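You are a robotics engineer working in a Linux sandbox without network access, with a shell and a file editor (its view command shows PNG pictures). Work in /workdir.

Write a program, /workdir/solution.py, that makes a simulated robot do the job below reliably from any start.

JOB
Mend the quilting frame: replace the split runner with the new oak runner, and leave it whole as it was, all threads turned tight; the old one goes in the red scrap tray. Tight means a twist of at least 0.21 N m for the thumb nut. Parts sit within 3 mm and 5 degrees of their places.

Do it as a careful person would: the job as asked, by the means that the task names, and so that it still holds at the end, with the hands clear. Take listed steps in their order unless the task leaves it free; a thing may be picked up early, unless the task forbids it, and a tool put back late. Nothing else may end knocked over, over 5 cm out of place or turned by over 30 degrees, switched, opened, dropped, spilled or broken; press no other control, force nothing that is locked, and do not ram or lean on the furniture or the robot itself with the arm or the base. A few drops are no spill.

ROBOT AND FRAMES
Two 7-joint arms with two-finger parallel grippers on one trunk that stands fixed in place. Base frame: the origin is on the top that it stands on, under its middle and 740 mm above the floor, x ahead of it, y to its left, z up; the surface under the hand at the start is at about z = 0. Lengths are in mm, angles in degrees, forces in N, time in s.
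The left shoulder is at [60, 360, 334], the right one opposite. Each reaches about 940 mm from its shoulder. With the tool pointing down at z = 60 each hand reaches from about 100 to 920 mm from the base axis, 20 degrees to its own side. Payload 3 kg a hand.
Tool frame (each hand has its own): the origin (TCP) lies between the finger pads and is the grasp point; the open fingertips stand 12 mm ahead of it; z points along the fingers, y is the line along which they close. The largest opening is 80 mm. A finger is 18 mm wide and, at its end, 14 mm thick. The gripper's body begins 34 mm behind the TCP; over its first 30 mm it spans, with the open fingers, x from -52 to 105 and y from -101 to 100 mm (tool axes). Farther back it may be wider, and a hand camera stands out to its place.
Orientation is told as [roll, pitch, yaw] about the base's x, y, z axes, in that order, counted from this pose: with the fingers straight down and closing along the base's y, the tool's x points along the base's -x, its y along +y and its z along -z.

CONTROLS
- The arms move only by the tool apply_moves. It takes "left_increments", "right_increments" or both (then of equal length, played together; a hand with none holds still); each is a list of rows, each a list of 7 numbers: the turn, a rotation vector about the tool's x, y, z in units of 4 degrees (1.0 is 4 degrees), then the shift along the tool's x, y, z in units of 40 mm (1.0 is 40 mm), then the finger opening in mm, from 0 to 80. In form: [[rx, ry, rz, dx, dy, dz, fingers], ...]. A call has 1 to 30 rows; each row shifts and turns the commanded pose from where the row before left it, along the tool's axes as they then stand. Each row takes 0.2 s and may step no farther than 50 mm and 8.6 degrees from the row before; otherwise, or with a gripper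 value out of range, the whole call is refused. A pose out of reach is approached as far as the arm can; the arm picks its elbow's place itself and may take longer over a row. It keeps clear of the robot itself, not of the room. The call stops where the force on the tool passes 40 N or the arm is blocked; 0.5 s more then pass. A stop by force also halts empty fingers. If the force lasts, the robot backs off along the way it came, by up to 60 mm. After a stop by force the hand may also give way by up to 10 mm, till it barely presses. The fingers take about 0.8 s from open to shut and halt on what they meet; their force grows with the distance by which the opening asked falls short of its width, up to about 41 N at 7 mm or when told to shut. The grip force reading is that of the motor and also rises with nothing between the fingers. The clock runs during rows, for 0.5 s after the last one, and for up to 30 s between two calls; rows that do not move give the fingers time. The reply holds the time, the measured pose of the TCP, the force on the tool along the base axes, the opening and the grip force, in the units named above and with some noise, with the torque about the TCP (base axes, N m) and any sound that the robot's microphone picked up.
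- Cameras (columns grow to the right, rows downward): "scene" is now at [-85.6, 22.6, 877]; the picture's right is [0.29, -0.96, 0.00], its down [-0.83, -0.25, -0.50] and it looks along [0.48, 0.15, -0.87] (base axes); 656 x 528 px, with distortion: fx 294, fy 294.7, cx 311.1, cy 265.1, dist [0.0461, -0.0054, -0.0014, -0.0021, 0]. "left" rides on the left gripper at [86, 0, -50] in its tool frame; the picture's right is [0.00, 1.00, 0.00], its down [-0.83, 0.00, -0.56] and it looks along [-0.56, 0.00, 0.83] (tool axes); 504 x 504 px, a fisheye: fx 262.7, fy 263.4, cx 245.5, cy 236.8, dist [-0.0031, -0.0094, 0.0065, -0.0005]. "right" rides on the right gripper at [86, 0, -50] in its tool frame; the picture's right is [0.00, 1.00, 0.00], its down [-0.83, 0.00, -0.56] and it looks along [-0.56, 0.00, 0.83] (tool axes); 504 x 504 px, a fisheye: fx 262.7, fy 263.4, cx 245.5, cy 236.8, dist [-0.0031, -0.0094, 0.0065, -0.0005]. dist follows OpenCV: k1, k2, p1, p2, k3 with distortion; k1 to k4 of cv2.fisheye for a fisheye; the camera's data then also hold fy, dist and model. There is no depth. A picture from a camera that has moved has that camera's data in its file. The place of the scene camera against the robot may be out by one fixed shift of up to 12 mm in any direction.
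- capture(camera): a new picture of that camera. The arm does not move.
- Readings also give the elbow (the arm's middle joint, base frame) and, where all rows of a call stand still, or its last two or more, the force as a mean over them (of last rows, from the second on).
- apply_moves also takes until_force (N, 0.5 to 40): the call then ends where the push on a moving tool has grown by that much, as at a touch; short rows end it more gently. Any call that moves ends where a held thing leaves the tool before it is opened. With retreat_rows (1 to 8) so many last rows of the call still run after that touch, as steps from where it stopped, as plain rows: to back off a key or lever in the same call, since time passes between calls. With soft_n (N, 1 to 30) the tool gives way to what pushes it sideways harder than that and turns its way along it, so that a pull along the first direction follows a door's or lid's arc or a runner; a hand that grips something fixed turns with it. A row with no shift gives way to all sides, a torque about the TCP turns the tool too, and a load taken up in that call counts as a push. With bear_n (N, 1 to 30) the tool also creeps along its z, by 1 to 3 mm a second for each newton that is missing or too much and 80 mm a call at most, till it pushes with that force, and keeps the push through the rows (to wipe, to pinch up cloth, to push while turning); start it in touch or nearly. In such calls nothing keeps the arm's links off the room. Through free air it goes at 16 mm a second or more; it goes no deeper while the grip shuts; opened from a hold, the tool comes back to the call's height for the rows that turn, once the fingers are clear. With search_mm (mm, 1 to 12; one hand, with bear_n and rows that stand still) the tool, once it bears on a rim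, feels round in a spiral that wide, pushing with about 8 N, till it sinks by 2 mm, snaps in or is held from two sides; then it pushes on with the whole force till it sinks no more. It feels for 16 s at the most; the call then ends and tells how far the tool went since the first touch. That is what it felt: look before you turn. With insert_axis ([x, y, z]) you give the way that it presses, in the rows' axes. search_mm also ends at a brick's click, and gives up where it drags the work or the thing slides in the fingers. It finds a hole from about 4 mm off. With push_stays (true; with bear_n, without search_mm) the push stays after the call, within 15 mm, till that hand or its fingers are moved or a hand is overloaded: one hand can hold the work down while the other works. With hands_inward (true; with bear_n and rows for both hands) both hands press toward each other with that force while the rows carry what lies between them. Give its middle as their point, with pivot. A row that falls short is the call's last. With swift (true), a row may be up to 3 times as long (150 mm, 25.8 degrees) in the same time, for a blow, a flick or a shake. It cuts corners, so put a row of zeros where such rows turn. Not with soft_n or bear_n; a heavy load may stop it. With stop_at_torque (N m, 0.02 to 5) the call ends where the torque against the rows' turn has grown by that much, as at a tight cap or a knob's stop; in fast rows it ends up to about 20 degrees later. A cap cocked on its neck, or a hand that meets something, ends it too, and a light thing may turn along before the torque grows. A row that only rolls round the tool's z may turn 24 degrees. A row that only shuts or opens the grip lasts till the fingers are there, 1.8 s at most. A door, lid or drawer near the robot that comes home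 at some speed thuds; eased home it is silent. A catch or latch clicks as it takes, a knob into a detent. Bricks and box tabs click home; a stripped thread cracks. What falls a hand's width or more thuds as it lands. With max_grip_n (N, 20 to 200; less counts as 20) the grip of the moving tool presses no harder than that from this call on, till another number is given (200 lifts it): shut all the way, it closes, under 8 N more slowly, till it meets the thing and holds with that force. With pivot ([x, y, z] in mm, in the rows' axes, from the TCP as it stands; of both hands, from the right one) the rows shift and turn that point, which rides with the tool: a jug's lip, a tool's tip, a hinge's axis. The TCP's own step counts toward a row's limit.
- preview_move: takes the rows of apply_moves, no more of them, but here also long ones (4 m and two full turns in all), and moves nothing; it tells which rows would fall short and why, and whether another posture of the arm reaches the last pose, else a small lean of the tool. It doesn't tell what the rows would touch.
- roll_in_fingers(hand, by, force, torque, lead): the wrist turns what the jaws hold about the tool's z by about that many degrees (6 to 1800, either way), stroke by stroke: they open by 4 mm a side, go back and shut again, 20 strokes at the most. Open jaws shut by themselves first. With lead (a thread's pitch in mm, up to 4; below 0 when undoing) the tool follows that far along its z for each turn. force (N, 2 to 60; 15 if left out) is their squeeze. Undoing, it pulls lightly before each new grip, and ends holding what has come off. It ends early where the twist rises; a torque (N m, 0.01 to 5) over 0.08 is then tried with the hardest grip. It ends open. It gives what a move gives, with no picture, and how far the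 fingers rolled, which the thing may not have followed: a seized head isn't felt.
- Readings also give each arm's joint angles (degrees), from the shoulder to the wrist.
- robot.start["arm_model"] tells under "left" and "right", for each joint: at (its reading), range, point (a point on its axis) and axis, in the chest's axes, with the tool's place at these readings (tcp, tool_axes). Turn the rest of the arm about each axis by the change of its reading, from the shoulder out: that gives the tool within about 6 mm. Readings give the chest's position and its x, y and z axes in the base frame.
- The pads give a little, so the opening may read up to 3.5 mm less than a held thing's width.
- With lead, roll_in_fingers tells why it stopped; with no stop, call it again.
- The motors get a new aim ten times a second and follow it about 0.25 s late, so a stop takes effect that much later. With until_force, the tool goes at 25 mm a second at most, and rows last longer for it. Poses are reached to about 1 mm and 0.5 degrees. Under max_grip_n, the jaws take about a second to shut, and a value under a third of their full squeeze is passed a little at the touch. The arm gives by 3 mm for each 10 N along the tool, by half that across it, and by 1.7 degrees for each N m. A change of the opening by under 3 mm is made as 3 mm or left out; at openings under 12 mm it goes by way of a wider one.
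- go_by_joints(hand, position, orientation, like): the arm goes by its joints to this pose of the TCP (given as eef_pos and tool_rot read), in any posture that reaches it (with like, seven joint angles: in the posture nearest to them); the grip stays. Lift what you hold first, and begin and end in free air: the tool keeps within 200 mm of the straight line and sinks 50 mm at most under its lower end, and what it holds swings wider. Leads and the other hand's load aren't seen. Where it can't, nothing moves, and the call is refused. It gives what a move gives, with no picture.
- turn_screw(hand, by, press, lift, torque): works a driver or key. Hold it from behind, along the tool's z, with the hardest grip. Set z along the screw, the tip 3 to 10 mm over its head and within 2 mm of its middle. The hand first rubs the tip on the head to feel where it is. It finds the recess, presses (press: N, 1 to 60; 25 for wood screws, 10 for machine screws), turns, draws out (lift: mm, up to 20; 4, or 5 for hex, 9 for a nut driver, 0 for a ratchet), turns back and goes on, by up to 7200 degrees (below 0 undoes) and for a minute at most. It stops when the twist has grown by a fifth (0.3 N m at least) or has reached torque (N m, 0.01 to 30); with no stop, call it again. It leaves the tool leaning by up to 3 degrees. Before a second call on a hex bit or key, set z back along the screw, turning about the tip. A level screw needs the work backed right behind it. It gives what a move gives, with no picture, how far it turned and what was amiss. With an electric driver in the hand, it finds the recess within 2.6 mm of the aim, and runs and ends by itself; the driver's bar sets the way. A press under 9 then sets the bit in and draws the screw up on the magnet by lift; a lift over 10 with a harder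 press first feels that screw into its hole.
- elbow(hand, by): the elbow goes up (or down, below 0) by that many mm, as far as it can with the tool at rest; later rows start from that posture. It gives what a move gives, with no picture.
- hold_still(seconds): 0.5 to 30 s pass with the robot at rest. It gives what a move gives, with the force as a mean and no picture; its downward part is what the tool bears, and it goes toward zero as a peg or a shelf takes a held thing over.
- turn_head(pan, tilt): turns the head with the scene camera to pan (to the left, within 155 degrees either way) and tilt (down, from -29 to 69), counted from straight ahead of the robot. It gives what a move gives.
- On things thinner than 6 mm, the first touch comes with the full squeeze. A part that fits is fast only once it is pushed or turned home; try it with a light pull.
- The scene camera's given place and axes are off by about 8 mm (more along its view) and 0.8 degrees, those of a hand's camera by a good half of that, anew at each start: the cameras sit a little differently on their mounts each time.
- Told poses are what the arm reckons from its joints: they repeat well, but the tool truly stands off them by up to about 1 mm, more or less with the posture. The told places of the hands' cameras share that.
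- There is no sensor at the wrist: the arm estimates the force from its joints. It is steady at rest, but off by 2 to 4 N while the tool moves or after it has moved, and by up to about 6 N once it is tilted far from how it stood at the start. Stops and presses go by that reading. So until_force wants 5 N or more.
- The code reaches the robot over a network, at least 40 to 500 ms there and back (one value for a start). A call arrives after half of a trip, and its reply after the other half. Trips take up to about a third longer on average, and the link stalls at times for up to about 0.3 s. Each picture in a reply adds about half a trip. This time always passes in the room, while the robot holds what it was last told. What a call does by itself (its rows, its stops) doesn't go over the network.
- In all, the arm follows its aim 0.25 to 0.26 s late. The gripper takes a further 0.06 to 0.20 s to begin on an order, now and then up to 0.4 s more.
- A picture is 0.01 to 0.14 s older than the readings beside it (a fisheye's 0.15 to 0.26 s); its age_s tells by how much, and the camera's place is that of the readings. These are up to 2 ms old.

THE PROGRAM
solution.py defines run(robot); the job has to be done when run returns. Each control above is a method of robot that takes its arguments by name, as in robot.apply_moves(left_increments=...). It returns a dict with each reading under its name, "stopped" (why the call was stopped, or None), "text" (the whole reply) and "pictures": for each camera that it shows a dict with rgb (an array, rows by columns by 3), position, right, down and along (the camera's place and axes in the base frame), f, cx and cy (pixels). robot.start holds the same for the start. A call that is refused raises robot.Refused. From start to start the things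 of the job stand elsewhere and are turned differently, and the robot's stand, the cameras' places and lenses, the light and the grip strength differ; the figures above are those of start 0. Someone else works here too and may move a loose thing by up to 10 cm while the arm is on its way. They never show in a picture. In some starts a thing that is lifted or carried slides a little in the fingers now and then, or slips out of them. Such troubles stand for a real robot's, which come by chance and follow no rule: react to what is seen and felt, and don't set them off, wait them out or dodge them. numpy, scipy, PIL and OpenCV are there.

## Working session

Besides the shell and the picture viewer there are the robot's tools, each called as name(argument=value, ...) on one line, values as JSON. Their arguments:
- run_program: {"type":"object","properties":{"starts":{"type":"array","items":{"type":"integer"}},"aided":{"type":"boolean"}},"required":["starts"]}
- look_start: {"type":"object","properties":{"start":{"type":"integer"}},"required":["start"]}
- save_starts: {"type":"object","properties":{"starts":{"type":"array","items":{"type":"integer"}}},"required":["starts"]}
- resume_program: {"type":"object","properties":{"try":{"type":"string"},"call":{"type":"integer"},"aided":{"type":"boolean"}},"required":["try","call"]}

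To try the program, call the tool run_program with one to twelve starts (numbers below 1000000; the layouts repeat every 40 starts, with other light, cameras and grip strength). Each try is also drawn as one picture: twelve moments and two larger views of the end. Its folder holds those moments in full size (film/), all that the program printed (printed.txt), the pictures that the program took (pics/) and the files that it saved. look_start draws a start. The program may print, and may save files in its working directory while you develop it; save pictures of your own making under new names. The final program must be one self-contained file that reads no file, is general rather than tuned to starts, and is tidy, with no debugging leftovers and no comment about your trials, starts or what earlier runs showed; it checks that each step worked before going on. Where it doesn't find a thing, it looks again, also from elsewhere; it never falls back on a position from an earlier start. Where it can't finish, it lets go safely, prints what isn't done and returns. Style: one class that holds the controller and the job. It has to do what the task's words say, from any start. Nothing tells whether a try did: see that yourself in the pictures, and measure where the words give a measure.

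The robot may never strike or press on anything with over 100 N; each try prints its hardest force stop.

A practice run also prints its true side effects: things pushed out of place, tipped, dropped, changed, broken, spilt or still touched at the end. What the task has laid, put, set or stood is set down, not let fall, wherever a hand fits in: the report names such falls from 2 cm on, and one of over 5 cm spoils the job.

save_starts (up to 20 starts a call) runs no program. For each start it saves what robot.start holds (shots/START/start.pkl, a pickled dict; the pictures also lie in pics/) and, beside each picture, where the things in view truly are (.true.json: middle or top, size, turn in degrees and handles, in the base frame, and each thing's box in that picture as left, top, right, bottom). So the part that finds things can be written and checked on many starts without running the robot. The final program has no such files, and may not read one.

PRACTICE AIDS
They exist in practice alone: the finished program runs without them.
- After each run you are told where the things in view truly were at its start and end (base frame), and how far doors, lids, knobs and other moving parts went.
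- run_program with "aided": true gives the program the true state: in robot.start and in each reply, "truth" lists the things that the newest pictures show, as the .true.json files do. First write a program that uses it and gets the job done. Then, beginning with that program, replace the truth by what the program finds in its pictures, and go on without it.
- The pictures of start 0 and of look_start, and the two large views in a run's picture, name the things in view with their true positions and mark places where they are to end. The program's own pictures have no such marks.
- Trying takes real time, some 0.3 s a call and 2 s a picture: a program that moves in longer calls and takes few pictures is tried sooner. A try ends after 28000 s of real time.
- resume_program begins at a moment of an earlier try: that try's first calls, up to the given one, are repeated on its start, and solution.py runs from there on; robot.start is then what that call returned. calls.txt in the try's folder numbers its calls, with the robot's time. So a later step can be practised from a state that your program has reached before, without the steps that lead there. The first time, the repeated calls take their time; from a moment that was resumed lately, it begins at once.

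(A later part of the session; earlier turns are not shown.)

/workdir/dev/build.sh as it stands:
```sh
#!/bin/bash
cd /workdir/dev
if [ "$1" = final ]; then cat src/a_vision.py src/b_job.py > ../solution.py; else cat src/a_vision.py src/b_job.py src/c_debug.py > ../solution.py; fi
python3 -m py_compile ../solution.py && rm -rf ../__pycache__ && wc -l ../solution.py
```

```bash
cd /workdir/dev; sed -n 461,900p src/b_job.py
```

```text
            total += self.best_grip(thing, stand @ thing.seat, goals, self.obstacles([*gone, self.tray], stand)).cost
        obstacles = self.obstacles([*gone, self.new], stand)
        return total + self.best_grip(self.new, self.new.pose, self.goals(self.new, 'seat', stand), obstacles).cost

    def best_slide(self, stand, axis, distance):
        """The bar, and the grip on it, by which the frame is best slid along one of its axes."""
        end = stand @ nudge(distance * np.eye(6)[axis])
        bars = self.stretchers if axis == 0 else (self.sound, self.split, self.new)
        bars = [bar for bar in bars if bar.mounted]
        if not bars:
            return SimpleNamespace(cost=np.inf)
        obstacles, options = self.obstacles(frame=False), []
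        for bar, hand, yaw in product(bars, HANDS, (0, 180)):
            grip = pose(z=-19 if axis else -15, yaw=yaw)
            tools = [place @ bar.seat @ np.linalg.inv(grip) for place in (stand, end)]
            wrists = [self.station(hand, tool)[3] for tool in tools]
            cost = sum(self.strain(hand, tool, obstacles) for tool in tools) + 100 * (abs(wrists[0] - wrists[1]) > 90)
            cost += (bar.seat[axis, 3] * distance < 0) + 2 * (hand not in self.calibrated)
            options.append(SimpleNamespace(bar=bar, hand=hand, tool=tools[0], grip=grip, cost=cost))
        best = min(options, key=lambda option: option.cost)
        rim = np.vstack([carry(pose(0, s * STUD_Y, FOOT_TOP), footprint(RUNNER)) for s in SIDES]
                        + [carry(pose(x, 0, 0, yaw), footprint(STRETCHER) * [1, 1.3, 1])
                           for x, yaw in ((-STUD_X, 90), (0, 0), (STUD_X, 90))])
        gaps = [self.gap(carry(stand @ nudge(way * np.eye(6)[axis]), rim), obstacles)
                for way in np.linspace(0, distance, 8)]
        best.cost += 5 * max(0, min(20, gaps[0] - 2) - min(gaps))
        best.cost += max(0, self.on_map('beyond', carry(end, rim)).max() - 130)
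        return best

    def plan_slides(self, strain):
        """The shortest slides of the frame, each (axis, distance), that leave little strain where it then stands."""
        def effort(slides):
            return sum(4 + abs(distance) / 40 for _, distance in slides)

        steps = [d for d in range(-210, 211, 30) if d]
        plans = [[]] + [[(axis, d)] for axis in (0, 1) for d in steps]
        plans += [[(axis, a), (1 - axis, b)] for axis in (0, 1) for a in steps for b in steps]
        best = (np.inf, [])
        for slides in sorted(plans, key=effort):
            cost, stand = effort(slides), self.stand
            if cost + 4 >= best[0]:
                break
            for axis, distance in slides:
                cost += self.best_slide(stand, axis, distance).cost
                stand = stand @ nudge(distance * np.eye(6)[axis])
            if cost + 4 < best[0]:
                best = min(best, (cost + strain(stand), slides), key=lambda option: option[0])
        return best[1]

    # ------------------------------------------------------------ seeing

    def frame_model(self):
        return [(STAND, np.eye(4))] + [(thing.form, thing.seat) for thing in self.parts if thing.mounted]

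    def look(self, hand):
        """A view from a hand's camera; it also follows what the hand holds."""
        self.pause(hand)
        view = view_of(self.call('capture', camera=hand)['pictures'][hand], self.correction[hand], self.clarity[hand])
        view.hand = view.told @ np.linalg.inv(self.mount[hand])
        self.bias[hand] = np.linalg.inv(self.reading(hand)) @ view.hand
        view.blocks = [(hand_solids(self.state[hand + '_grip_width']), view.hand)]
        thing = self.held[hand]
        if thing is not None:
            self.follow(view, thing)
            view.blocks.append((thing.form.solids, view.hand @ thing.grip))
        return view

    def follow(self, view, thing):
        """Measures how a held part sits in the fingers: once as it is taken, and then by how its look changes."""
        model, to_hand = [(thing.form, np.eye(4))], np.linalg.inv(view.hand)
        if thing.looks is None:
            spread = (0.3, 1, 0.6, 0.1, 0.1, 1) if thing.form.round else (3, 2, 0.5, 0.5, 0.5, 2)
            thing.grip = to_hand @ fit([view], model, view.hand @ thing.grip, spread, (2, 2, 1, 0.5)).pose
            thing.looks = to_hand @ fit([view], model, view.hand @ thing.grip, IN_FINGERS, (1, 0.5, 0.5)).pose
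            thing.first_looks = thing.looks
            return
        before, prior = view.hand @ thing.looks, view.hand @ thing.first_looks
        result = fit([view], model, before, IN_FINGERS, (2, 1, 0.5, 0.5), prior)
        points = seen_edges(view, model, result.pose)[:, :3]
        moves = project(view, carry(result.pose, points)) - project(view, carry(before, points))
        if result.score > 0.55 and np.percentile(np.linalg.norm(moves, axis=1), 80) < 0.8:
            return
        starts = [view.hand @ pose(0, 0, z, 0, pitch) @ thing.looks for z, pitch in product((0, -3, -6), (-8, 0, 8))]
        results = [fit([view], model, start, IN_FINGERS, (5, 5, 3, 2, 1, 0.5), prior) for start in starts]
        looks = to_hand @ max([result] + results, key=lambda found: found.score * found.support).pose
        thing.grip, thing.looks = looks @ np.linalg.inv(thing.looks) @ thing.grip, looks

    def behind(self, view, placed):
        """The view, less what these shapes, each with its pose, cover in it."""
        return SimpleNamespace(**{**vars(view), 'blocks': view.blocks + [(form.solids, at) for form, at in placed]})

    def surroundings(self, thing):
        """The shapes and poses of the stand and of the other parts whose places are known."""
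        others = [other for other in self.parts if other is not thing and other is not self.tray
                  and other.grip is None and not other.lost and self.where(other) is not None]
        return [(STAND, self.stand)] + [(other.form, self.where(other)) for other in others]

    def recognise(self, view, model, guess, radius, cell, turn=40, spread=LEVEL, allowed=lambda place: True):
        """The best fit of a model within radius of a guess, and turn degrees of its heading."""
        extent = max(np.abs(seat[:2, 3]).max() + form.half[0] for form, seat in model)
        yaws = [0] if turn == 0 else np.arange(-turn, turn + 1e-6, 100 * cell / extent)
        starts = [guess] + search(view, model, guess[:3, 3], radius, heading(guess) + np.array(yaws), cell, 4)
        results = [fit([view], model, start, spread, (cell + 1, cell + 1, 2, 1, 1)) for start in starts]
        return max(results, key=lambda found: found.score * found.support * allowed(found.pose)
                   * (1.25 if apart(found.pose, guess) < 8 else 1))

    def see_frame(self, view, radius=130):
        """Finds the frame, as far as it is built, in a hand's view."""
        model = self.frame_model()
        result = fit([view], model, levelled(self.stand, 0), LEVEL, (3, 2, 1, 1))
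        if result.score < 0.72 or apart(result.pose, self.stand) > 3:
            result = self.recognise(view, model, levelled(self.stand, 0), radius, 2.5)
        if result.score < 0.6 or result.support < 40:
            return False
        self.stand = levelled(result.pose, result.pose[2, 3])
        return True

    def plausible(self, view, thing, form, place):
        """Whether the tray is red inside its rim at a place; whether a part is borne there and runs through nothing."""
        if thing is self.tray:
            edges = moved(place, seen_edges(view, [(TRAY, np.eye(4))], place))
            inside = (edges[:, :3] + 12 * edges[:, 6:9])[edges[:, 2] > place[2, 3] + 10]
            colours = sample(view.image, project(view, inside)[None])[0] if len(inside) else np.zeros((1, 3))
            return np.mean(colours[:, 0] > 1.8 * colours[:, 1]) > 0.6
        around = self.surroundings(thing)
        spine = carry(place, np.linspace([-0.8, 0, 1], [0.8, 0, 1], 9) * form.half)
        props = around + [(TRAY, self.tray.pose)] * (self.tray.pose is not None)
        borne = place[2, 3] < 8 or depth_in(props, carry(place, footprint(form)), 9).max() > 0
        return borne and np.mean(depth_in(around, spine, [4, 4, 1]) > 0) < 0.4

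    def see_loose(self, view, thing, radius=130, turn=40):
        """Finds a part that is neither mounted nor held. One never seen before is supposed at the likeliest place."""
        def allowed(place):
            return self.plausible(view, thing, thing.form, place)

        view, far = self.behind(view, self.surroundings(thing)), not hasattr(view, 'hand')
        cell, spread = (4.0, FAR) if far else (2.0, FLAT if thing is self.tray else LEVEL)
        guess = pose(*MAP_MIDDLE) if thing.pose is None else thing.pose if thing.fallen else levelled(thing.pose, 0)
        result = self.recognise(view, [(thing.form, np.eye(4))], guess, radius, cell, 0 if thing.form.round else turn,
                                spread, allowed)
        there = apart(result.pose, guess) < 8
        if there and (thing.fallen or thing.form.roll):
            found = result.score > 0.45 and result.doubt[1] < 1
        else:
            least = 0.55 if there else 0.62 if far or thing is self.tray else 0.7
            found = result.score > least and result.doubt[:2].max() < cell
        found = found and result.support > (16 if thing.forms is NUTS else 30) and allowed(result.pose)
        if found or thing.pose is None:
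            thing.pose = result.pose if thing.fallen else levelled(result.pose, 0 if far else result.pose[2, 3])
        return found

    def see_mounted(self, view, thing, spread=(1, 1, 3, 2, 2, 0.5)):
        """The fit of one part on the frame, by itself."""
        others = [(other.form, self.where(other)) for other in self.parts if other.mounted and other is not thing]
        return fit([self.behind(view, others)], [(thing.form, np.eye(4))], self.where(thing), spread, (2, 2, 1, 1))

    def sits(self, view, thing):
        """Whether a part is seen at its seat."""
        result = self.see_mounted(view, thing)
        error = difference(self.where(thing), result.pose)
        return (result.score > 0.5 and np.linalg.norm(error[:3]) < 2.5
                and (thing.form is NUT or np.abs(error[3:]).max() < 2))

    def studs(self, view):
        """The stand's pose by the studs and the nuts on them, for the bars have play."""
        fast = [(form, seat) for form, seat in self.frame_model() if form is STAND or form is NUT]
        bars = [(bar.form, self.where(bar)) for bar in self.parts if bar.mounted and bar.form is not NUT]
        result = fit([self.behind(view, bars)], fast, self.stand, (0.4, 0.4, 0.1, 0.01, 0.01, 0.15), (1, 0.7, 0.7))
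        return levelled(result.pose, self.stand[2, 3])

    def vantage(self, place, z, yaws, hands=HANDS):
        """The hand and pose nearest to above a place from which it can look."""
        obstacles, shifts = self.obstacles(), (0, 40, -40, 80, -80, 120, -120, 170, -170, 230, -230)
        options = [(np.hypot(x, y) / 20 + 3 * (hand not in self.calibrated), hand, pose(*place + [x, y], z, yaw))
                   for hand, yaw, x, y in product(hands, yaws, shifts, shifts)]
        return min(options, key=lambda option: option[0] + self.strain(*option[1:], obstacles, 20.0))[1:]

    def calibrate(self, hand):
        """Finds how a hand's camera truly sits, from views of the frame from four sides."""
        views, matches, mounts = [], [], []
        first, height = self.station(hand, self.stand)[0] - HANDS[hand] * (WRIST[1] - 15), 0.0
        for k, (side, z) in enumerate([(0, 230), (70, 180), (-70, 180), (0, 230), (70, 200)]):
            yaw = first + HANDS[hand] * 67.5 * k
            place = carry(pose(*self.stand[:2, 3], 0, yaw), [0, side, 0])[:2]
            self.travel(hand, self.vantage(place, z, [yaw], [hand])[1])
            view = self.look(hand)
            mounts.append(difference(self.mount[hand], np.linalg.inv(self.reading(hand)) @ view.told))
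            for z in height + np.array([0, 7, -7, 14, -14, 21, -21]):
                found = self.recognise(view, self.frame_model(), raised(self.stand, z), 130, 3.0, spread=LOOSE)
                found = fit([view], self.frame_model(), found.pose, LOOSE, (3, 2, 1, 1))
                if found.score > 0.68:
                    break
            else:
                continue
            height = found.pose[2, 3]
            if views and apart(found.pose, self.stand) > 30:
                views, matches = [], []
            self.stand = levelled(found.pose, 0)
            if self.split.mounted and not self.calibrated and self.redness(view, found.pose) < 0:
                self.stand, found.pose = self.stand @ pose(yaw=180), found.pose @ pose(yaw=180)
            views.append(view)
            matches.append(match(view, self.frame_model(), found.pose, 1))
        if len(views) < 4:
            return False
        prior, stand, correction = self.stand, self.stand, self.correction[hand]
        for widen in (4, 1, 0, 0, 0):
            matches = [SimpleNamespace(**{**vars(m), 'window': np.full(len(m.window), 1.5 * widen)}) if widen
                       else match(m.view, self.frame_model(), stand, 1) for m in matches]
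            result = solve(matches, stand, prior, (30, 30, 0.1, 0.05, 0.05, 5), correction)
            stand, correction = result.pose, result.correction
            for view in views:
                view.camera = view.told @ nudge(correction)
        if result.score < 0.7:
            return False
        self.stand, self.correction[hand] = levelled(stand, 0), correction
        self.mount[hand] = self.mount[hand] @ nudge(np.mean(mounts, 0))
        self.clarity[hand] = min(1.0, self.clarity[hand] * result.score / 0.88)
        self.calibrated.add(hand)
        return True

    def redness(self, view, stand):
        """How much redder the runner taken for the sound one is than that taken for the split one, which is grey."""
        top = np.array([(x, y, 18) for x in range(-80, 81, 8) for y in (-12.5, -6, 6, 12.5)])
        colours = [sample(view.image, project(view, carry(stand @ bar.seat, top))[None])[0]
                   for bar in (self.sound, self.split)]
        sound, split = (np.median((colour[:, 0] + 10) / (colour[:, 1] + 10)) for colour in colours)
        return sound - split

    def ready(self, hand):
        """Calibrates a hand's camera if that is still to do, asking less of its pictures with each try."""
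        if hand in self.calibrated:
            return
        for clarity in (1.0, 0.9, 0.8):
            self.clarity[hand] = clarity
            if self.calibrate(hand):
                return
        raise RuntimeError(f'the {hand} camera could not be checked against the frame')

    def scene_view(self):
        for hand in HANDS:
            self.rest(hand)
        view = view_of(self.call('capture', camera='scene')['pictures']['scene'], self.correction['scene'])
        self.see_leaflet(view)
        return view

    def see_leaflet(self, view):
        found = find_leaflet(view)
        self.leaflet = self.leaflet if found is None else found

    def find_frame(self):
        """Looks for the frame all over the table with the scene camera, turning the head if need be."""
        pan, tilt = self.state['head pan, tilt']
        for turn in (0, 30, -30):
            if turn:
                self.call('turn_head', pan=pan + turn, tilt=tilt)
            guess = pose(*MAP_MIDDLE) if self.stand is None else levelled(self.stand, 0)
            result = self.recognise(self.scene_view(), self.frame_model(), guess, 480, 4.0, 90, FAR)
            if result.score > 0.55:
                self.stand = levelled(result.pose, 0)
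                return
        raise RuntimeError('the frame was not found')

    def overlook(self, place, z, yaws):
        """A view from above a place."""
        hand, tool = self.vantage(place, z, yaws)
        self.ready(hand)
        self.travel(hand, tool)
        return self.look(hand)

    def sight_frame(self):
        """Finds the frame from high above it; from other sides, and with the scene camera, if need be."""
        for attempt in range(4):
            if attempt == 2:
                self.find_frame()
            yaws = heading(self.stand) + 90 * attempt + np.array([0, 180])
            if self.see_frame(self.overlook(self.stand[:2, 3], 240, yaws), 250):
                return
        raise RuntimeError('the frame was not found')

    def sight(self, thing):
        """Finds a loose part from high above where it is supposed to be, or else by a search."""
        for turn in (0, 90):
            view = self.overlook(thing.pose[:2, 3], 240, heading(thing.pose) + turn + np.array([0, 180]))
            if self.see_loose(view, thing, 280, 90):
                return
        self.find_lost(thing)

    def guesses(self, views, thing, middle):
        """Shapes and poses in which single views show a part near middle: on any of its sides and at any height."""
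        for form, view, z in product(thing.forms, views, (0, 25, 50, 68, 82)):
            model, long = [(form, np.eye(4))], form.half[0] > 50
            yaws = [0] if form.round else np.arange(0, 180 if long else 360, 250 / form.half[0])
            for start in search(view, model, np.r_[middle, z], 170, yaws, 2.5, 2 if long else 4):
                start = fit([view], model, start, FALLEN, (4, 3, 2)).pose
                for turn in (0, 180) if long and form.roll == 90 else (0,):
                    yield form, start @ pose(yaw=turn)

    def ranked(self, views, thing, guesses):
        """The plausible fits of a part to all the views at once, from guesses of its shape and pose; the best first."""
        fits = []
        for form, start in guesses:
            found = fit(views, [(form, np.eye(4))], start, FALLEN, (8, 5, 4, 2, 1, 1))
            if found.pose[2, 3] > -3 and any(self.plausible(view, thing, form, found.pose) for view in views):
                fits.append(SimpleNamespace(form=form, **vars(found)))
        return sorted(fits, key=lambda found: -found.score ** 2 * found.support)

    def best_candidate(self, views, thing, middle):
        """The best fit of a part near middle, or None. A nut is tried every way round in its likeliest places."""
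        fits = self.ranked(views, thing, self.guesses(views, thing, middle))
        if thing.forms is NUTS:
            again, centres = [(found.form, found.pose) for found in fits[:1]], []
            for found in fits:
                centre = carry(found.pose, [0, 0, found.form.half[2]])
                if len(centres) < 4 and all(np.linalg.norm(centre - other) > 12 for other in centres):
                    centres.append(centre)
            for (x, y, z), form in product(centres, NUTS):
                yaws = (0,) if form.round else range(0, 360, 15)
                again += [(form, pose(x, y, max(0, z - form.half[2]), yaw)) for yaw in yaws]
            fits = self.ranked(views, thing, again)
        return fits[0] if fits else None

    def find_lost(self, thing):
        """Finds a part however it has come to rest, from three sides; where it went missing, then all over."""
        thing.lost, last = True, thing.pose[:2, 3]
        places = sorted(product((220, 500), (-300, 0, 300, 560)), key=lambda place: np.linalg.norm(place - last))
        for attempt, middle in enumerate([last, last, *np.array(places)]):
            views = []
            back, z = (130, 180) if attempt == 1 else (0, 220)
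            for yaw in 60 * attempt + np.array([0, 120, 240]):
                place = carry(pose(*middle, 0, yaw), [-back, 0, 0])[:2]
                views.append(self.overlook(place, z, yaw + np.array([0, 30, -30])))
                self.see_frame(views[-1], 30)
            views = [self.behind(view, self.surroundings(thing)) for view in views]
            best = self.best_candidate(views, thing, middle)
            if best is None:
                continue
            if thing.forms is NUTS or thing is self.tray:
                found = best.support > 36 and best.score > np.interp(best.support, (36, 110), (0.72, 0.59))
            else:
                found = best.support > 100 and best.score > (0.72 if attempt == 0 else 0.66)
            if found:
                thing.form, thing.pose, thing.lost = best.form, best.pose, False
                thing.fallen = best.pose[2, 3] > 2.5
                return
        raise LookupError(f'{thing.name} was not found')

    def survey(self):
        """Takes stock with the scene camera: the new runner, the tray, and where the table is bare."""
        view, model = self.scene_view(), self.frame_model()
        found = self.recognise(view, model, self.stand, 130, 4.0, spread=FAR)
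        if apart(found.pose, self.stand) < 45 and not self.correction['scene'].any():
            matches = [match(view, model, found.pose, 4)]
            matches[0].window = 4 * matches[0].window
            self.correction['scene'] = solve(matches, self.stand, self.stand, [0.1] * 6, np.zeros(6)).correction
            view.camera = view.told @ nudge(self.correction['scene'])
            self.see_leaflet(view)
        elif apart(found.pose, self.stand) > 20 and found.score > 0.55:
            self.stand = levelled(found.pose, 0)
        for thing in (self.tray, self.new):
            if not self.see_loose(view, thing, 480, 90):
                self.sight(thing)
                view = self.scene_view()
        maps = self.chart(view)
        if self.maps is not None:
            maps.beyond = self.maps.beyond
        self.maps = maps

    def chart(self, view):
        """Maps of the table: distances from what isn't bare table, from clutter, from tall things and from the work."""
        colours, known = plan_view(view, MAP_MIDDLE, MAP_HALF, MAP_CELL, 0)
        axis = np.arange(-MAP_HALF, MAP_HALF + 1) * MAP_CELL
        points = np.dstack(np.meshgrid(axis + MAP_MIDDLE[0], axis + MAP_MIDDLE[1], 0.0)).reshape(-1, 3)
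        eye = view.camera[:3, 3]
        rays = unit(points - eye)
        limbs = [(np.zeros(3), np.array([0, 0, 150.0]), 70)]
        for hand, shoulder in self.shoulder.items():
            elbow, tip = np.array(self.state[hand + '_elbow']), self.tool(hand)[:3, 3]
            limbs += [(shoulder * [1, 1, 0], shoulder, 140), (shoulder, elbow, 110), (elbow, tip + [0, 0, 200], 110),
                      (tip + [0, 0, 200], tip + [0, 0, 50], 135)]
        for first, second, radius in limbs:
            for centre in np.linspace(first, second, 8):
                known &= (np.linalg.norm(np.cross(centre - eye, rays), axis=1) > radius).reshape(known.shape)
        things = [(form, self.stand @ seat) for form, seat in self.frame_model()]
        things += [(thing.form, thing.pose) for thing in self.parts if not thing.mounted and thing.pose is not None]
        leaflet = [] if self.leaflet is None else [(LEAFLET_SOLIDS, self.leaflet)]
        for solids, matrix in [(form.solids, matrix) for form, matrix in things] + leaflet:
            known &= ~hidden(eye, points, matrix, solids, 14).reshape(known.shape)

        level = np.log(cv2.GaussianBlur(colours, (0, 0), 1.0) + 10)
        hue, light = level[..., 0] - level[..., 1], level.mean(2)
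        near = np.linalg.norm(points[:, :2] - self.stand[:2, 3], axis=1).reshape(known.shape) < 350
        wood = known & near & (hue > np.median(hue[known & near & (hue > 0.2)]) - 0.1)
        hue, light = hue - np.median(hue[wood]), light - np.median(light[wood])
        mat = without_specks((hue < -0.45) & (light < 0.1) & (level[..., 1] > level[..., 2]))
        corners = np.vstack([carry(matrix, footprint(form.solids[0])) for form, matrix in things])
        corners = np.vstack([corners[:, :2], points[(mat & known).ravel(), :2], [(0, 0)]])
        work = np.zeros(known.shape, np.uint8)
        cv2.fillConvexPoly(work, cv2.convexHull(((corners - MAP_MIDDLE) / MAP_CELL + MAP_HALF).astype(np.int32)), 1)

        known_wood = known & (distance_from(mat) > 10)
        strange = without_specks(known_wood & (np.abs(hue) > 0.13))
        other = without_specks(known_wood & ((np.abs(hue) > 0.09) | (light < -0.35)))
        tall = strange & (distance_from(without_specks(strange & (light > 0.15))) < 40)
        return SimpleNamespace(bare=distance_from(other | ~known), inland=distance_from(other),
                               clutter=distance_from(strange) - distance_from(~strange),
                               tall=distance_from(tall) - distance_from(~tall), beyond=distance_from(work > 0))

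    # ------------------------------------------------------------ taking and laying down

    def let_go(self, hand, z):
        """Opens the fingers and notes the part as lying at height z."""
        thing, self.held[hand] = self.held[hand], None
        thing.pose = levelled(self.tool(hand) @ thing.grip, z)
        thing.grip = thing.looks = None
        self.pause(hand, 2 * thing.form.half[1] + 7)

    def locate(self, view, thing):
        """Where a part is by a close view, or None."""
        if not thing.mounted:
            return thing.pose if self.see_loose(view, thing) else None
        if not self.see_frame(view):
            return None
        result = self.see_mounted(view, thing, (1, 1, 0.1, 0.05, 0.05, 0.5))
        return levelled(result.pose, result.pose[2, 3])

    def approach(self, thing, choose):
        """Brings the open fingers round a part, looking again on the way; choose gives the grip for where it is."""
        self.empty_hands()
        choice = choose()
        for _ in range(8):
            hand = choice.hand
            self.ready(hand)
            place, tool = self.where(thing), self.tool(hand)
            if apart(tool, choice.tool) > 25 or abs(wrap(heading(tool) - heading(choice.tool))) > 15:
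                self.travel(hand, choice.tool)
            self.pause(hand, OPEN)
            over = choice.tool[2, 3] + (50 if choice.tool[2, 3] > 90 else 60)
            near = self.tool(hand)[2, 3] < over + 10
            found = self.locate(self.look(hand), thing)
            if found is None and thing.mounted:
```

```bash
cd /workdir/dev; sed -n 901,1321p src/b_job.py; cat src/c_debug.py
```

```text
                self.sight_frame()
            elif found is None and (thing.fallen or thing.form.roll):
                self.find_lost(thing)
            elif found is None:
                self.sight(thing)
            if found is None or apart(found, place) > 8 or (
                    not thing.form.round and abs(wrap(heading(found) - heading(place))) > 4):
                self.lift(hand)
                choice = choose()
                if choice.cost > AWKWARD and apart(self.where(thing), place) > 8:
                    raise RuntimeError(f'{thing.name} has been moved to an awkward place')
                continue
            if thing.form.round:
                found = pose(*found[:3, 3], heading(choice.tool))
            choice.tool, choice.found = found @ np.linalg.inv(choice.grip), found
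            if not near:
                self.glide(hand, raised(choice.tool, over))
                continue
            above = pose(z=thing.form.height + 17 + choice.grip[2, 3]) @ choice.tool
            roomy = choice.cost < AWKWARD / 2 and not thing.fallen
            if roomy or self.glide(hand, above, 3.0, until_force=10.0):
                self.settle(hand, above)
                if self.touch_down(hand, choice.tool[2, 3], 8.0) < choice.tool[2, 3] + 2:
                    return choice
            self.lift(hand)
            if not thing.mounted:
                self.barred.append((hand, choice.tool))
                choice = choose()
        raise RuntimeError(f'the fingers could not be brought round {thing.name}')

    def get_at(self, thing, target=None):
        """Brings the fingers round a part so as to suit its target, after moving what is in the way."""
        def choose(stand=None, gone=()):
            obstacles = self.obstacles([thing, *gone] + [self.tray] * (target == 'tray'), stand)
            goals = [] if target is None or thing.form.roll else self.goals(thing, target, stand)
            return self.best_grip(thing, self.where(thing, stand), goals, obstacles)

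        def strain(stand):
            cost = choose(stand).cost
            return cost if cost < 2 * AWKWARD else 5 * AWKWARD

        for other in self.nuts + self.stretchers + [self.new]:
            lies = other is not thing and not (other.mounted or other.lost)
            if lies and choose().cost > max(AWKWARD, choose(gone=[other]).cost + AWKWARD / 2):
                if self.best_grip(other, other.pose, [], self.obstacles([other])).cost < AWKWARD:
                    self.transfer(other, 'spot')
        if choose().cost > AWKWARD and not thing.fallen:
            self.make_room(strain)
        return self.approach(thing, choose)

    def take(self, thing, target):
        """Picks a part up, off the frame or the table, for a target. Gives the hand that holds it."""
        if thing.lost:
            self.find_lost(thing)
        if target == 'spot':
            self.keep_spot(thing)
        choice = self.get_at(thing, target)
        hand = choice.hand
        if thing.mounted and thing.form is NUT:
            self.unscrew(hand, thing)
            thing.grip = pose(z=self.where(thing)[2, 3] - self.tool(hand)[2, 3])
        else:
            self.pause(hand, 0, max_grip_n=FULL)
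            thing.grip = np.linalg.inv(self.tool(hand)) @ choice.found
        loose, on_table = not thing.mounted, not (thing.mounted or thing.fallen)
        self.held[hand], thing.mounted, thing.fallen = thing, False, False
        self.look(hand)
        if loose and not thing.form.round:
            self.trace(hand, self.way_out(hand), until_force=12.0)
        bottom = carry(self.tool(hand) @ thing.grip, footprint(thing.form))[:, 2].min()
        height, load = (12, 8.0) if on_table else (max(12, STUD_TOP + 6 - bottom), 4.5)
        self.draw_off(hand, pose(z=height) @ self.tool(hand), load)
        self.lift(hand)
        return hand

    def way_out(self, hand):
        """The poses through which a hand best draws the bar that it has gripped from under what lies over it."""
        thing = self.held[hand]
        half, hold = thing.form.half, np.linalg.inv(thing.grip)
        points = np.array(list(product(np.linspace(-1, 1, 25), SIDES, (0, 2)))) * (half + [7, 0, 0])
        points = np.vstack([carry(thing.grip, points), HAND_POINTS])
        options = []
        for side, tilt, way in product(SIDES, (0, 8, 16, 24), range(0, 161, 20)):
            end = self.tool(hand) @ thing.grip @ pose(-side * half[0])
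            path = [end @ pose(pitch=-side * tilt * share) @ pose(side * (half[0] + way * share)) @ hold
                    for share in np.linspace(0, 1, 8)]
            swept = np.vstack([carry(tool, points) for tool in path + [pose(z=z) @ path[-1] for z in range(9, 73, 9)]])
            depth = max(0, -5 - swept[:, 2].min(), depth_in(self.surroundings(thing), swept, -1.5).max())
            options.append((depth + way / 100 + tilt / 20, path if way or tilt else []))
        return min(options, key=lambda option: option[0])[1]

    def draw_off(self, hand, target, load=4.5):
        """Lifts the held part clear; sets it back and lets go if it is heavier than load and the frame came along."""
        thing, start = self.held[hand], self.tool(hand)
        self.glide(hand, target, 5.0)
        if self.state[hand + '_contact_force'][2] < -load and not self.see_frame(self.look(hand), 10):
            self.glide(hand, start, 3.0, until_force=15.0)
            self.let_go(hand, 0)
            if thing.form is NUT and apart(thing.pose, self.stand @ thing.seat) < 5:
                thing.mounted, thing.seat = True, raised(thing.seat, STRETCHER_TOP + 3)
            thing.lost = not thing.mounted
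            raise RuntimeError(f'{thing.name} clung to the frame')

    def lay_down(self, hand, target):
        """Sets the held part down on its spot or in the tray."""
        thing = self.held[hand]
        if target == 'tray':
            self.peek(hand, target, lambda view: self.see_loose(view, self.tray))
        else:
            self.keep_spot(thing)
        goal = self.best_goal(hand, thing.grip, self.goals(thing, target), self.obstacles([thing, self.tray]))[1]
        self.shunned.append(goal[:2, 3])
        self.travel(hand, goal @ np.linalg.inv(thing.grip))
        self.look(hand)
        tool = goal @ np.linalg.inv(thing.grip)
        self.glide(hand, raised(tool, self.tool(hand)[2, 3]))
        self.rise(hand, tool[2, 3] + 12 - self.tool(hand)[2, 3], 5.0, until_force=12.0)
        height = self.touch_down(hand, tool[2, 3] - 6) - tool[2, 3]
        if height > 3:
            self.look(hand)
            tool = goal @ np.linalg.inv(thing.grip)
            height = self.touch_down(hand, tool[2, 3] - 6, 9.0) - tool[2, 3]
        if not -4.5 < height < 3:
            self.lift(hand)
            raise RuntimeError(f'there was no bare ground under {thing.name}')
        self.shunned.pop()
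        self.let_go(hand, goal[2, 3])
        self.rise(hand, 60)
        thing.fallen, thing.spot = target == 'tray', None
        if not self.see_loose(self.look(hand), thing, 40) or apart(thing.pose, goal) > 15:
            thing.lost = True
            self.find_lost(thing)
            if target == 'tray' and np.any(np.abs(difference(goal, thing.pose)[:3]) > [25, 30, 4]):
                raise RuntimeError(f'{thing.name} does not lie in the tray')

    def empty_hands(self):
        for hand in HANDS:
            if self.held[hand] is not None:
                self.lay_down(hand, 'spot')

    def peek(self, hand, target, see):
        """Looks past the held part at where it is to go, till that is seen where the hand expects it."""
        thing = self.held[hand]
        back, height = (50, TRAVEL + 40) if target == 'tray' else (0, TRAVEL)
        for attempt in range(6):
            obstacles = self.obstacles([thing, self.tray])
            goal = self.best_goal(hand, thing.grip, self.goals(thing, target), obstacles)[1]
            above = levelled(goal @ np.linalg.inv(thing.grip), height + 20 * attempt)
            stops = [above @ pose(-back, s * (0 if thing.form is NUT else 120)) for s in SIDES]
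            stops.sort(key=lambda stop: self.strain(hand, stop, obstacles) + apart(stop, self.stand) / 50)
            self.travel(hand, stops[0])
            view = self.look(hand)
            if see(view) and min(apart(goal, other) for other, _ in self.goals(thing, target)) < 15:
                return view
        raise RuntimeError(f'the place for {thing.name} was not found')

    def enter(self, hand, goal, mouth):
        """Lowers the held part, level, past a height at which a stud may catch it; in circles if it is caught."""
        thing = self.held[hand]
        for radius in (0, 1.6, 2.4):
            above = raised(goal, mouth + 4) @ np.linalg.inv(thing.grip)
            self.settle(hand, above)
            if radius:
                self.touch_down(hand, above[2, 3] - 3)
                self.circle_down(hand, 4.0, radius)
            self.touch_down(hand, above[2, 3] - 9, 8.0)
            self.look(hand)
            if carry(self.tool(hand) @ thing.grip, 0.8 * footprint(thing.form))[:, 2].max() < mouth - 2.5:
                return True
        return False

    def put_on(self, hand):
        """Lowers the held part over its stud or studs, lets go and checks that it sits."""
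        thing = self.held[hand]
        stand = self.studs(self.peek(hand, 'seat', self.see_frame))
        goal = self.best_goal(hand, thing.grip, self.goals(thing, 'seat', stand), self.obstacles([thing]))[1]

        def tool_at(height):
            return raised(goal, stand[2, 3] + height) @ np.linalg.inv(thing.grip)

        if thing.form is not NUT:
            self.glide(hand, tool_at(STUD_TOP + 24))
        self.glide(hand, tool_at(STUD_TOP + 4), 12.0)
        if not self.see_frame(self.look(hand)) or apart(self.stand, stand) > 2:
            raise RuntimeError('the frame has moved')
        mouths = [STUD_TOP] if thing.form is NUT else [STUD_TOP, STRETCHER_TOP]
        entered = all(self.enter(hand, goal, stand[2, 3] + mouth) for mouth in mouths)
        home = tool_at(thing.seat[2, 3])[2, 3]
        if not entered or all(self.touch_down(hand, home - 5, force) > home + 2 for force in (5.0, 8.0)):
            self.look(hand)
            self.draw_off(hand, tool_at(STUD_TOP + 6))
            raise RuntimeError(f'{thing.name} did not go onto the studs')
        self.let_go(hand, goal[2, 3])
        thing.mounted, thing.spot = True, None
        if not self.seen_sitting(hand, thing):
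            thing.mounted, thing.lost = False, True
            raise RuntimeError(f'{thing.name} does not sit in its place')

    def seen_sitting(self, hand, thing):
        """Lifts the hand off a part and checks its seat, by a second view if the first leaves doubt."""
        self.pause(hand, OPEN)
        self.lift(hand)
        view = self.look(hand)
        if self.see_frame(view) and self.sits(view, thing):
            return True
        view = self.overlook(self.where(thing)[:2, 3], TRAVEL + 30, heading(self.tool(hand)) + np.array([90, -90]))
        return self.see_frame(view) and self.sits(view, thing)

    def pass_over(self, giver):
        """Gives a part that is upside down to the other hand, which faces this one and so has it upright."""
        thing, taker = self.held[giver], OTHER[giver]
        form, (x, y, z) = thing.form, thing.grip[:3, 3]
        self.ready(taker)
        for hand in HANDS:
            self.rest(hand)
        self.pause(taker, OPEN + 10)
        offer = pose(*MEETING, roll=90 * HANDS[giver]) @ pose(yaw=45 * form.round)
        beside = pose(x if form.round else np.copysign(max(abs(x), 35), x), y, z + form.height - form.depth)
        beside = beside @ pose(roll=180) @ pose(yaw=90 * form.round)
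        if not (self.by_joints(giver, offer, FACING) and self.by_joints(taker, offer @ beside @ pose(z=90), FACING)):
            raise RuntimeError('the hands could not be brought to face each other')
        try:
            self.settle(taker, self.tool(giver) @ beside @ pose(z=30))
            if not self.glide(taker, self.tool(giver) @ beside, 3.0, until_force=10.0):
                raise RuntimeError(f'the other hand could not be brought round {thing.name}')
            self.pause(taker, 0, max_grip_n=FULL)
            if abs(self.state[taker + '_grip_width'] - 2 * form.half[1]) > 4.5:
                self.pause(taker, OPEN + 10)
                raise RuntimeError(f'the other hand did not get hold of {thing.name}')
            upright = np.linalg.inv(self.tool(taker)) @ self.tool(giver) @ thing.grip @ pose(z=form.height, roll=180)
            thing.grip = pose(*upright[:3, 3]) if form.round else upright
            thing.form, thing.looks, self.held[giver], self.held[taker] = thing.forms[0], None, None, thing
            self.pause(giver, OPEN + 10)
        finally:
            for hand in (giver, taker):
                self.shift(hand, [0, 0, 90, 0, 0, 0], 10.0)
        return taker

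    def set_upright(self, hand):
        """Turns the held part, which came to rest the wrong way up, and leaves it on a spot."""
        thing = self.held[hand]
        if thing.form.roll == 180:
            self.lay_down(self.pass_over(hand), 'spot')
            return
        self.lay_down(hand, 'spot')
        hand = self.get_at(thing).hand
        start, across = self.tool(hand), OPEN / 2 - 1 - thing.form.half[1]
        for way, height in ((0, 0), (9, 10), (25, 14)):
            self.glide(hand, pose(*(across + way) * thing.pose[:2, 1], height) @ start, 3.0, until_force=10.0)
        self.find_lost(thing)

    def transfer(self, thing, target):
        """Brings a part to its 'spot', its 'seat' or the 'tray'; by way of a spot if that takes both hands."""
        hand = next((hand for hand in HANDS if self.held[hand] is thing), None) or self.take(thing, target)
        for _ in range(3):
            if thing.form.roll:
                self.set_upright(hand)
                hand = self.take(thing, target)
        if thing.form.roll and target != 'tray':
            raise RuntimeError(f'{thing.name} could not be set upright')
        if target != 'spot':
            obstacles = self.obstacles([thing, self.tray])
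            cost, goal = self.best_goal(hand, thing.grip, self.goals(thing, target), obstacles)
            by_its_end = abs(thing.grip[0, 3]) > OFF_CENTRE
            if by_its_end or cost > AWKWARD and self.best_grip(thing, goal, [], obstacles).hand != hand:
                self.lay_down(hand, 'spot')
                hand = self.take(thing, target)
        if target == 'seat':
            self.put_on(hand)
        else:
            self.lay_down(hand, target)

    # ------------------------------------------------------------ threads

    def turns(self, angle, climb, opening):
        """The steps that turn the hand about its own axis and lift it, by whole tenths of a mm."""
        count = max(1, int(np.ceil(abs(angle) / 25 - 0.02)))
        climbs = np.diff(np.round(np.linspace(0, climb, count + 1), 1))
        return [[0, 0, step, 0, 0, angle / count, opening] for step in climbs]

    def stroke(self, hand, nut, angle, squeeze):
        """Lets go of a nut, winds the wrist back, shuts on it again and turns it, anticlockwise seen from above."""
        wrist = self.state[hand + '_joint angles'][6]
        room = WRIST[1] - wrist if angle * HANDS[hand] < 0 else wrist - WRIST[0]
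        back = np.sign(angle) * np.clip(30 * np.ceil((abs(angle) - room) / 30), 0, STROKE - max(-20, room))
        start = nut.seat[2, 3]
        end = np.clip(start + PITCH * angle / 360, STRETCHER_TOP, THREAD_TOP)
        sag = (self.stand[2, 3] + start + 16 - self.tool(hand)[2, 3]) / 2
        steps = [[0] * 6 + [AJAR]] + self.turns(-back, sag, AJAR) + [[0] * 6 + [AJAR], [0] * 6 + [0]]
        if not self.play(hand, steps + self.turns(angle, end - start, 0), swift=True, max_grip_n=squeeze):
            self.pause(hand, OPEN)
            self.lift(hand)
            raise RuntimeError(f'the hand was stopped while it turned {nut.name}')
        nut.seat = raised(nut.seat, end)

    def unscrew(self, hand, nut):
        """Turns the nut between the fingers off its thread, with a turn to spare, and keeps hold of it."""
        for _ in range(int(np.ceil(((THREAD_TOP - nut.seat[2, 3]) / PITCH + 1) * 360 / STROKE))):
            self.stroke(hand, nut, STROKE, FULL)
        if self.see_mounted(self.look(hand), nut, (2, 2, 1, 0.1, 0.1, 1)).score < 0.4:
            self.pause(hand, OPEN)
            self.lift(hand)
            nut.seat = raised(nut.seat, STRETCHER_TOP)
            raise RuntimeError(f'{nut.name} has not come up its thread')

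    def held_twist(self, hand):
        """Opens the fingers and gives the twist that they had on the nut."""
        self.pause(hand)
        loaded = self.state[hand + '_ft_torque'][2]
        self.pause(hand, AJAR)
        return loaded - self.state[hand + '_ft_torque'][2]

    def tighten(self, nut):
        """Runs a nut down its stud, and turns it on in short strokes till it is felt to hold the twist."""
        hand = self.get_at(nut).hand
        while nut.seat[2, 3] > STRETCHER_TOP:
            left = (nut.seat[2, 3] - STRETCHER_TOP) / PITCH * 360
            self.stroke(hand, nut, -min(STROKE, left + 20), LIGHT)
        twist = 0.0
        for count in range(45):
            if count % 9 == 8:
                self.stroke(hand, nut, -90, LIGHT)
            self.stroke(hand, nut, -4 if twist < 0.08 else -8, FIRM if count < 12 else FULL)
            twist = self.held_twist(hand)
            tight = twist >= np.interp(count, (12, 30), TIGHT)
            if tight:
                break
        if not self.seen_sitting(hand, nut) or not tight:
            raise RuntimeError(f'{nut.name} did not come tight')
        print(f'{nut.name} holds {twist:.2f} N m')

    def screw_on(self, nut):
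        if not nut.mounted:
            self.transfer(nut, 'seat')
        self.tighten(nut)

    # ------------------------------------------------------------ the job

    def slide(self, axis, distance):
        """Slides the whole frame along one of its own axes, held by the middle of a bar, and notes how far."""
        bar = self.best_slide(self.stand, axis, distance).bar

        def choose():
            choice = self.best_slide(self.stand, axis, distance)
            choice.tool = self.stand @ bar.seat @ np.linalg.inv(choice.grip)
            return choice

        hand = self.approach(bar, choose).hand
        self.pause(hand, 0, max_grip_n=FULL)
        start, way = self.tool(hand), self.stand[:3, axis]
        self.glide(hand, pose(*(distance * way)) @ start, 7.0)
        gone = (self.tool(hand)[:3, 3] - start[:3, 3]) @ way
        self.stand = pose(*(gone * way)) @ self.stand
        if self.slid and self.slid[-1][0] == axis:
            gone += self.slid.pop()[1]
        if abs(gone) > 10:
            self.slid.append((axis, gone))
        self.pause(hand, OPEN)
        self.sight_frame()

    def make_room(self, strain):
        for axis, distance in self.plan_slides(strain):
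            self.slide(axis, distance)

    def prepare(self):
        """Finds everything, slides the frame to where the hands can get at it, and keeps spots for its parts."""
        self.find_frame()
        self.ready(self.vantage(self.stand[:2, 3], 230, range(0, 360, 90))[0])
        self.survey()
        self.make_room(self.job_strain)
        if self.slid:
            self.survey()
        for thing in self.stretchers + self.nuts:
            self.keep_spot(thing)

    def slide_back(self):
        for axis, distance in self.slid[::-1]:
            self.slide(axis, -distance)
        if self.slid:
            raise RuntimeError('the frame did not slide all the way back')

    def stages(self):
        """The job's stages in their order; each lists steps, (what is to be done, method, arguments), in any order."""
        def take_off(things):
            return [(f'take {thing.name} off', self.transfer, (thing, 'spot')) for thing in things]

        def put_on(bars):
            return [(f'put {bar.name} on', self.transfer, (bar, 'seat')) for bar in bars]

        return [[('find the work', self.prepare, ())], take_off(self.nuts), take_off(self.stretchers),
                [('put the split runner in the scrap tray', self.transfer, (self.split, 'tray'))],
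                put_on([self.new]), put_on(self.stretchers),
                [(f'screw {nut.name} on tight', self.screw_on, (nut,)) for nut in self.nuts],
                [('leave the frame where it stood', self.slide_back, ())]]

    def attempt(self, method, arguments, times):
        """Does a step, again if it goes wrong; a search of the whole table counts for five. Tells if it was done."""
        while times > 0:
            try:
                method(*arguments)
                return True
            except (RuntimeError, LookupError, self.robot.Refused) as trouble:
                print(f'Setback: {trouble}.')
                times -= 5 if isinstance(trouble, LookupError) else 1
        return False

    def work(self):
        """Goes through the stages. A step that fails waits for the rest of its stage, which may clear its way."""
        undone = []
        for stage in self.stages():
            for times in () if undone else (5, 10):
                stage = [step for step in stage if not self.attempt(*step[1:], times)]
            undone += [step[0] for step in stage]
        self.attempt(self.empty_hands, (), 3)
        for hand in HANDS:
            self.attempt(self.rest, (hand,), 2)
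        print('Not done: ' + '; '.join(undone) + '.' if undone else 'The frame is mended.')


def run(robot):
    FrameMender(robot).work()


# ======== debug wrapper (development only)
import pickle as _pk, traceback as _tb, time as _tm
np.set_printoptions(precision=2, suppress=True, linewidth=220)
_LOG = dict(calls=[], looks=[])
_depth = [0]
_TR = []
_print = print
def print(*a):
    _TR.append(' '.join(map(str, a)))
    if a and isinstance(a[0], str) and (a[0].startswith(('Setback', 'Not done', 'The frame', 'Traceback')) or ' holds ' in a[0]):
        _seen[a[0]] = _seen.get(a[0], 0) + 1
        if _seen[a[0]] <= 2 or a[0].startswith('Not'): _print(a[0][:200] if not a[0].startswith('Trace') else a[0][-900:])
_seen = {}
def _p(T): return 'None' if T is None else '(%.1f %.1f %.1f y%.1f)' % (*T[:3, 3], heading(T))
def _s(a):
    if isinstance(a, np.ndarray) and a.shape == (4, 4): return _p(a)
    if isinstance(a, SimpleNamespace):
        if hasattr(a, 'name'): return a.name
        if hasattr(a, 'image'): return 'view'
        if hasattr(a, 'score'): return 'fit%s s%.2f n%.0f d%.2f' % (_p(a.pose), a.score, a.support, a.doubt[:2].max())
        if hasattr(a, 'cost'): return '%s %s c%.1f' % (a.hand, _p(a.tool), a.cost)
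        return 'ns'
    if isinstance(a, (float, np.floating)): return '%.2f' % a
    if isinstance(a, (list, tuple)): return '[' + ','.join(_s(x) for x in a[:4]) + ']'
    if callable(a): return 'f'
    return str(a)
def _wrap(name, extra=None, enter=False):
    old = getattr(FrameMender, name)
    def new(self, *a, **k):
        pre = '%7.1f #%-4d' % (self.state['time_s'], len(_LOG['calls'])) + ' ' * _depth[0]
        if enter: print(pre + '>' + name, *[_s(x) for x in a])
        _depth[0] += 1
        try: r = old(self, *a, **k)
        finally: _depth[0] -= 1
        pre = '%7.1f #%-4d' % (self.state['time_s'], len(_LOG['calls'])) + ' ' * _depth[0]
        print(pre + name, *([] if enter else [_s(x) for x in a if not isinstance(x, list)]), '->', _s(r), extra(self, r, *a) if extra else '')
        return r
    setattr(FrameMender, name, new)
def _hand(self, r, h, *a): return '%s F%s w%.1f' % (_p(self.tool(h)), self.state[h + '_contact_force'], self.state[h + '_grip_width'])
for _n in 'transfer calibrate sight survey slide put_on lay_down take tighten pass_over set_upright sight_frame'.split(): _wrap(_n, enter=True)
_wrap('find_lost', lambda s, r, t: 'LOST r%d %s' % (t.form.roll, _p(t.pose)), enter=True)
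_wrap('way_out', lambda s, r, h: 'OUT %s' % (difference(r[0] @ s.held[h].grip, r[-1] @ s.held[h].grip) if r else None))
for _n in 'recognise see_mounted sits plan_slides see_loose redness held_twist'.split(): _wrap(_n)
_wrap('see_frame', lambda s, r, *a: _p(s.stand))
_wrap('studs', lambda s, r, *a: difference(s.stand, r))
_wrap('keep_spot', lambda s, r, t, *a: _p(t.spot))
_wrap('follow', lambda s, r, v, t: '%s looks %s' % (difference(pose(yaw=round(heading(t.grip) / 180) * 180), t.grip), difference(pose(yaw=round(heading(t.looks) / 180) * 180), t.looks)))
_wrap('settle', lambda s, r, h, t: difference(s.tool(h), t))
_wrap('see_leaflet', lambda s, r, *a: _p(s.leaflet)); _wrap('circle_down', _hand); _wrap('draw_off', lambda s, r, h, *a: _hand(s, r, h)); _wrap('enter', lambda s, r, h, *a: 'top %.1f' % carry(s.tool(h) @ s.held[h].grip, 0.8 * footprint(s.held[h].form))[:, 2].max())
_wrap('touch_down', _hand); _wrap('unscrew', _hand); _wrap('let_go', _hand)
_wrap('stroke', lambda s, r, h, *a: _hand(s, r, h) + ' g%.0f T%.2f q%.0f' % (s.state[h + '_grasp_force'], s.state[h + '_ft_torque'][2], s.state[h + '_joint angles'][6]))
_oc = FrameMender.call
def _call(self, name, **k):
    try: r = _oc(self, name, **k)
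    except Exception as e:
        print('REFUSED', name, {a: b for a, b in k.items() if 'incr' not in a}, e); raise
    d = dict(r)
    if d.get('pictures'): d['pictures'] = {c: {**p, 'rgb': cv2.imencode('.png', p['rgb'])[1]} for c, p in d['pictures'].items()}
    snap = dict(stand=self.stand, corr=dict(self.correction), mount=dict(self.mount), maps=None,
                parts=[{a: b for a, b in vars(t).items() if a != 'form'} for t in self.parts]) if name == 'capture' else None
    _LOG['calls'].append((name, k, d, snap))
    snd = [l for l in r.get('text', '').split('\n') if 'sound' in l.lower() or 'heard' in l.lower()]
    if (r.get('stopped') and 'until_force' not in k) or snd: print('%7.1f #%-4d  !!' % (self.state['time_s'], len(_LOG['calls'])), name, r.get('stopped'), snd)
    return r
FrameMender.call = _call
def run(robot):
    _LOG['start'] = dict(robot.start); m = FrameMender(robot)
    try: m.work()
    except Exception: print(_tb.format_exc())
    _LOG['maps'] = None if m.maps is None else vars(m.maps)
    _pk.dump(_LOG, open('log.pkl', 'wb'))
    print('END', m.state['time_s'], 'calls', len(_LOG['calls']), 'corr', m.correction)
    open('trace.txt', 'w').write('\n'.join(_TR) + '\n')
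_wrap('best_candidate', lambda s, r, *a: '' if r is None else 'CAND r%d' % r.form.roll)
```

```bash
cd /workdir/dev; diff -r src src_v10 && echo same_as_v10; python lint.py; ./build.sh final; awk 'length > 120' ../solution.py | wc -l; tail -5 ../solution.py; ls /workdir/runs | tail -5
```

```text
same_as_v10
unused local follow self
unused local behind self
unused local recognise self
unused local guesses self
unused local turns self
long []
1750 ../solution.py
0
        print('Not done: ' + '; '.join(undone) + '.' if undone else 'The frame is mended.')


def run(robot):
    FrameMender(robot).work()
026_start196
026_start197
026_start198
027_start188
028_start188
```

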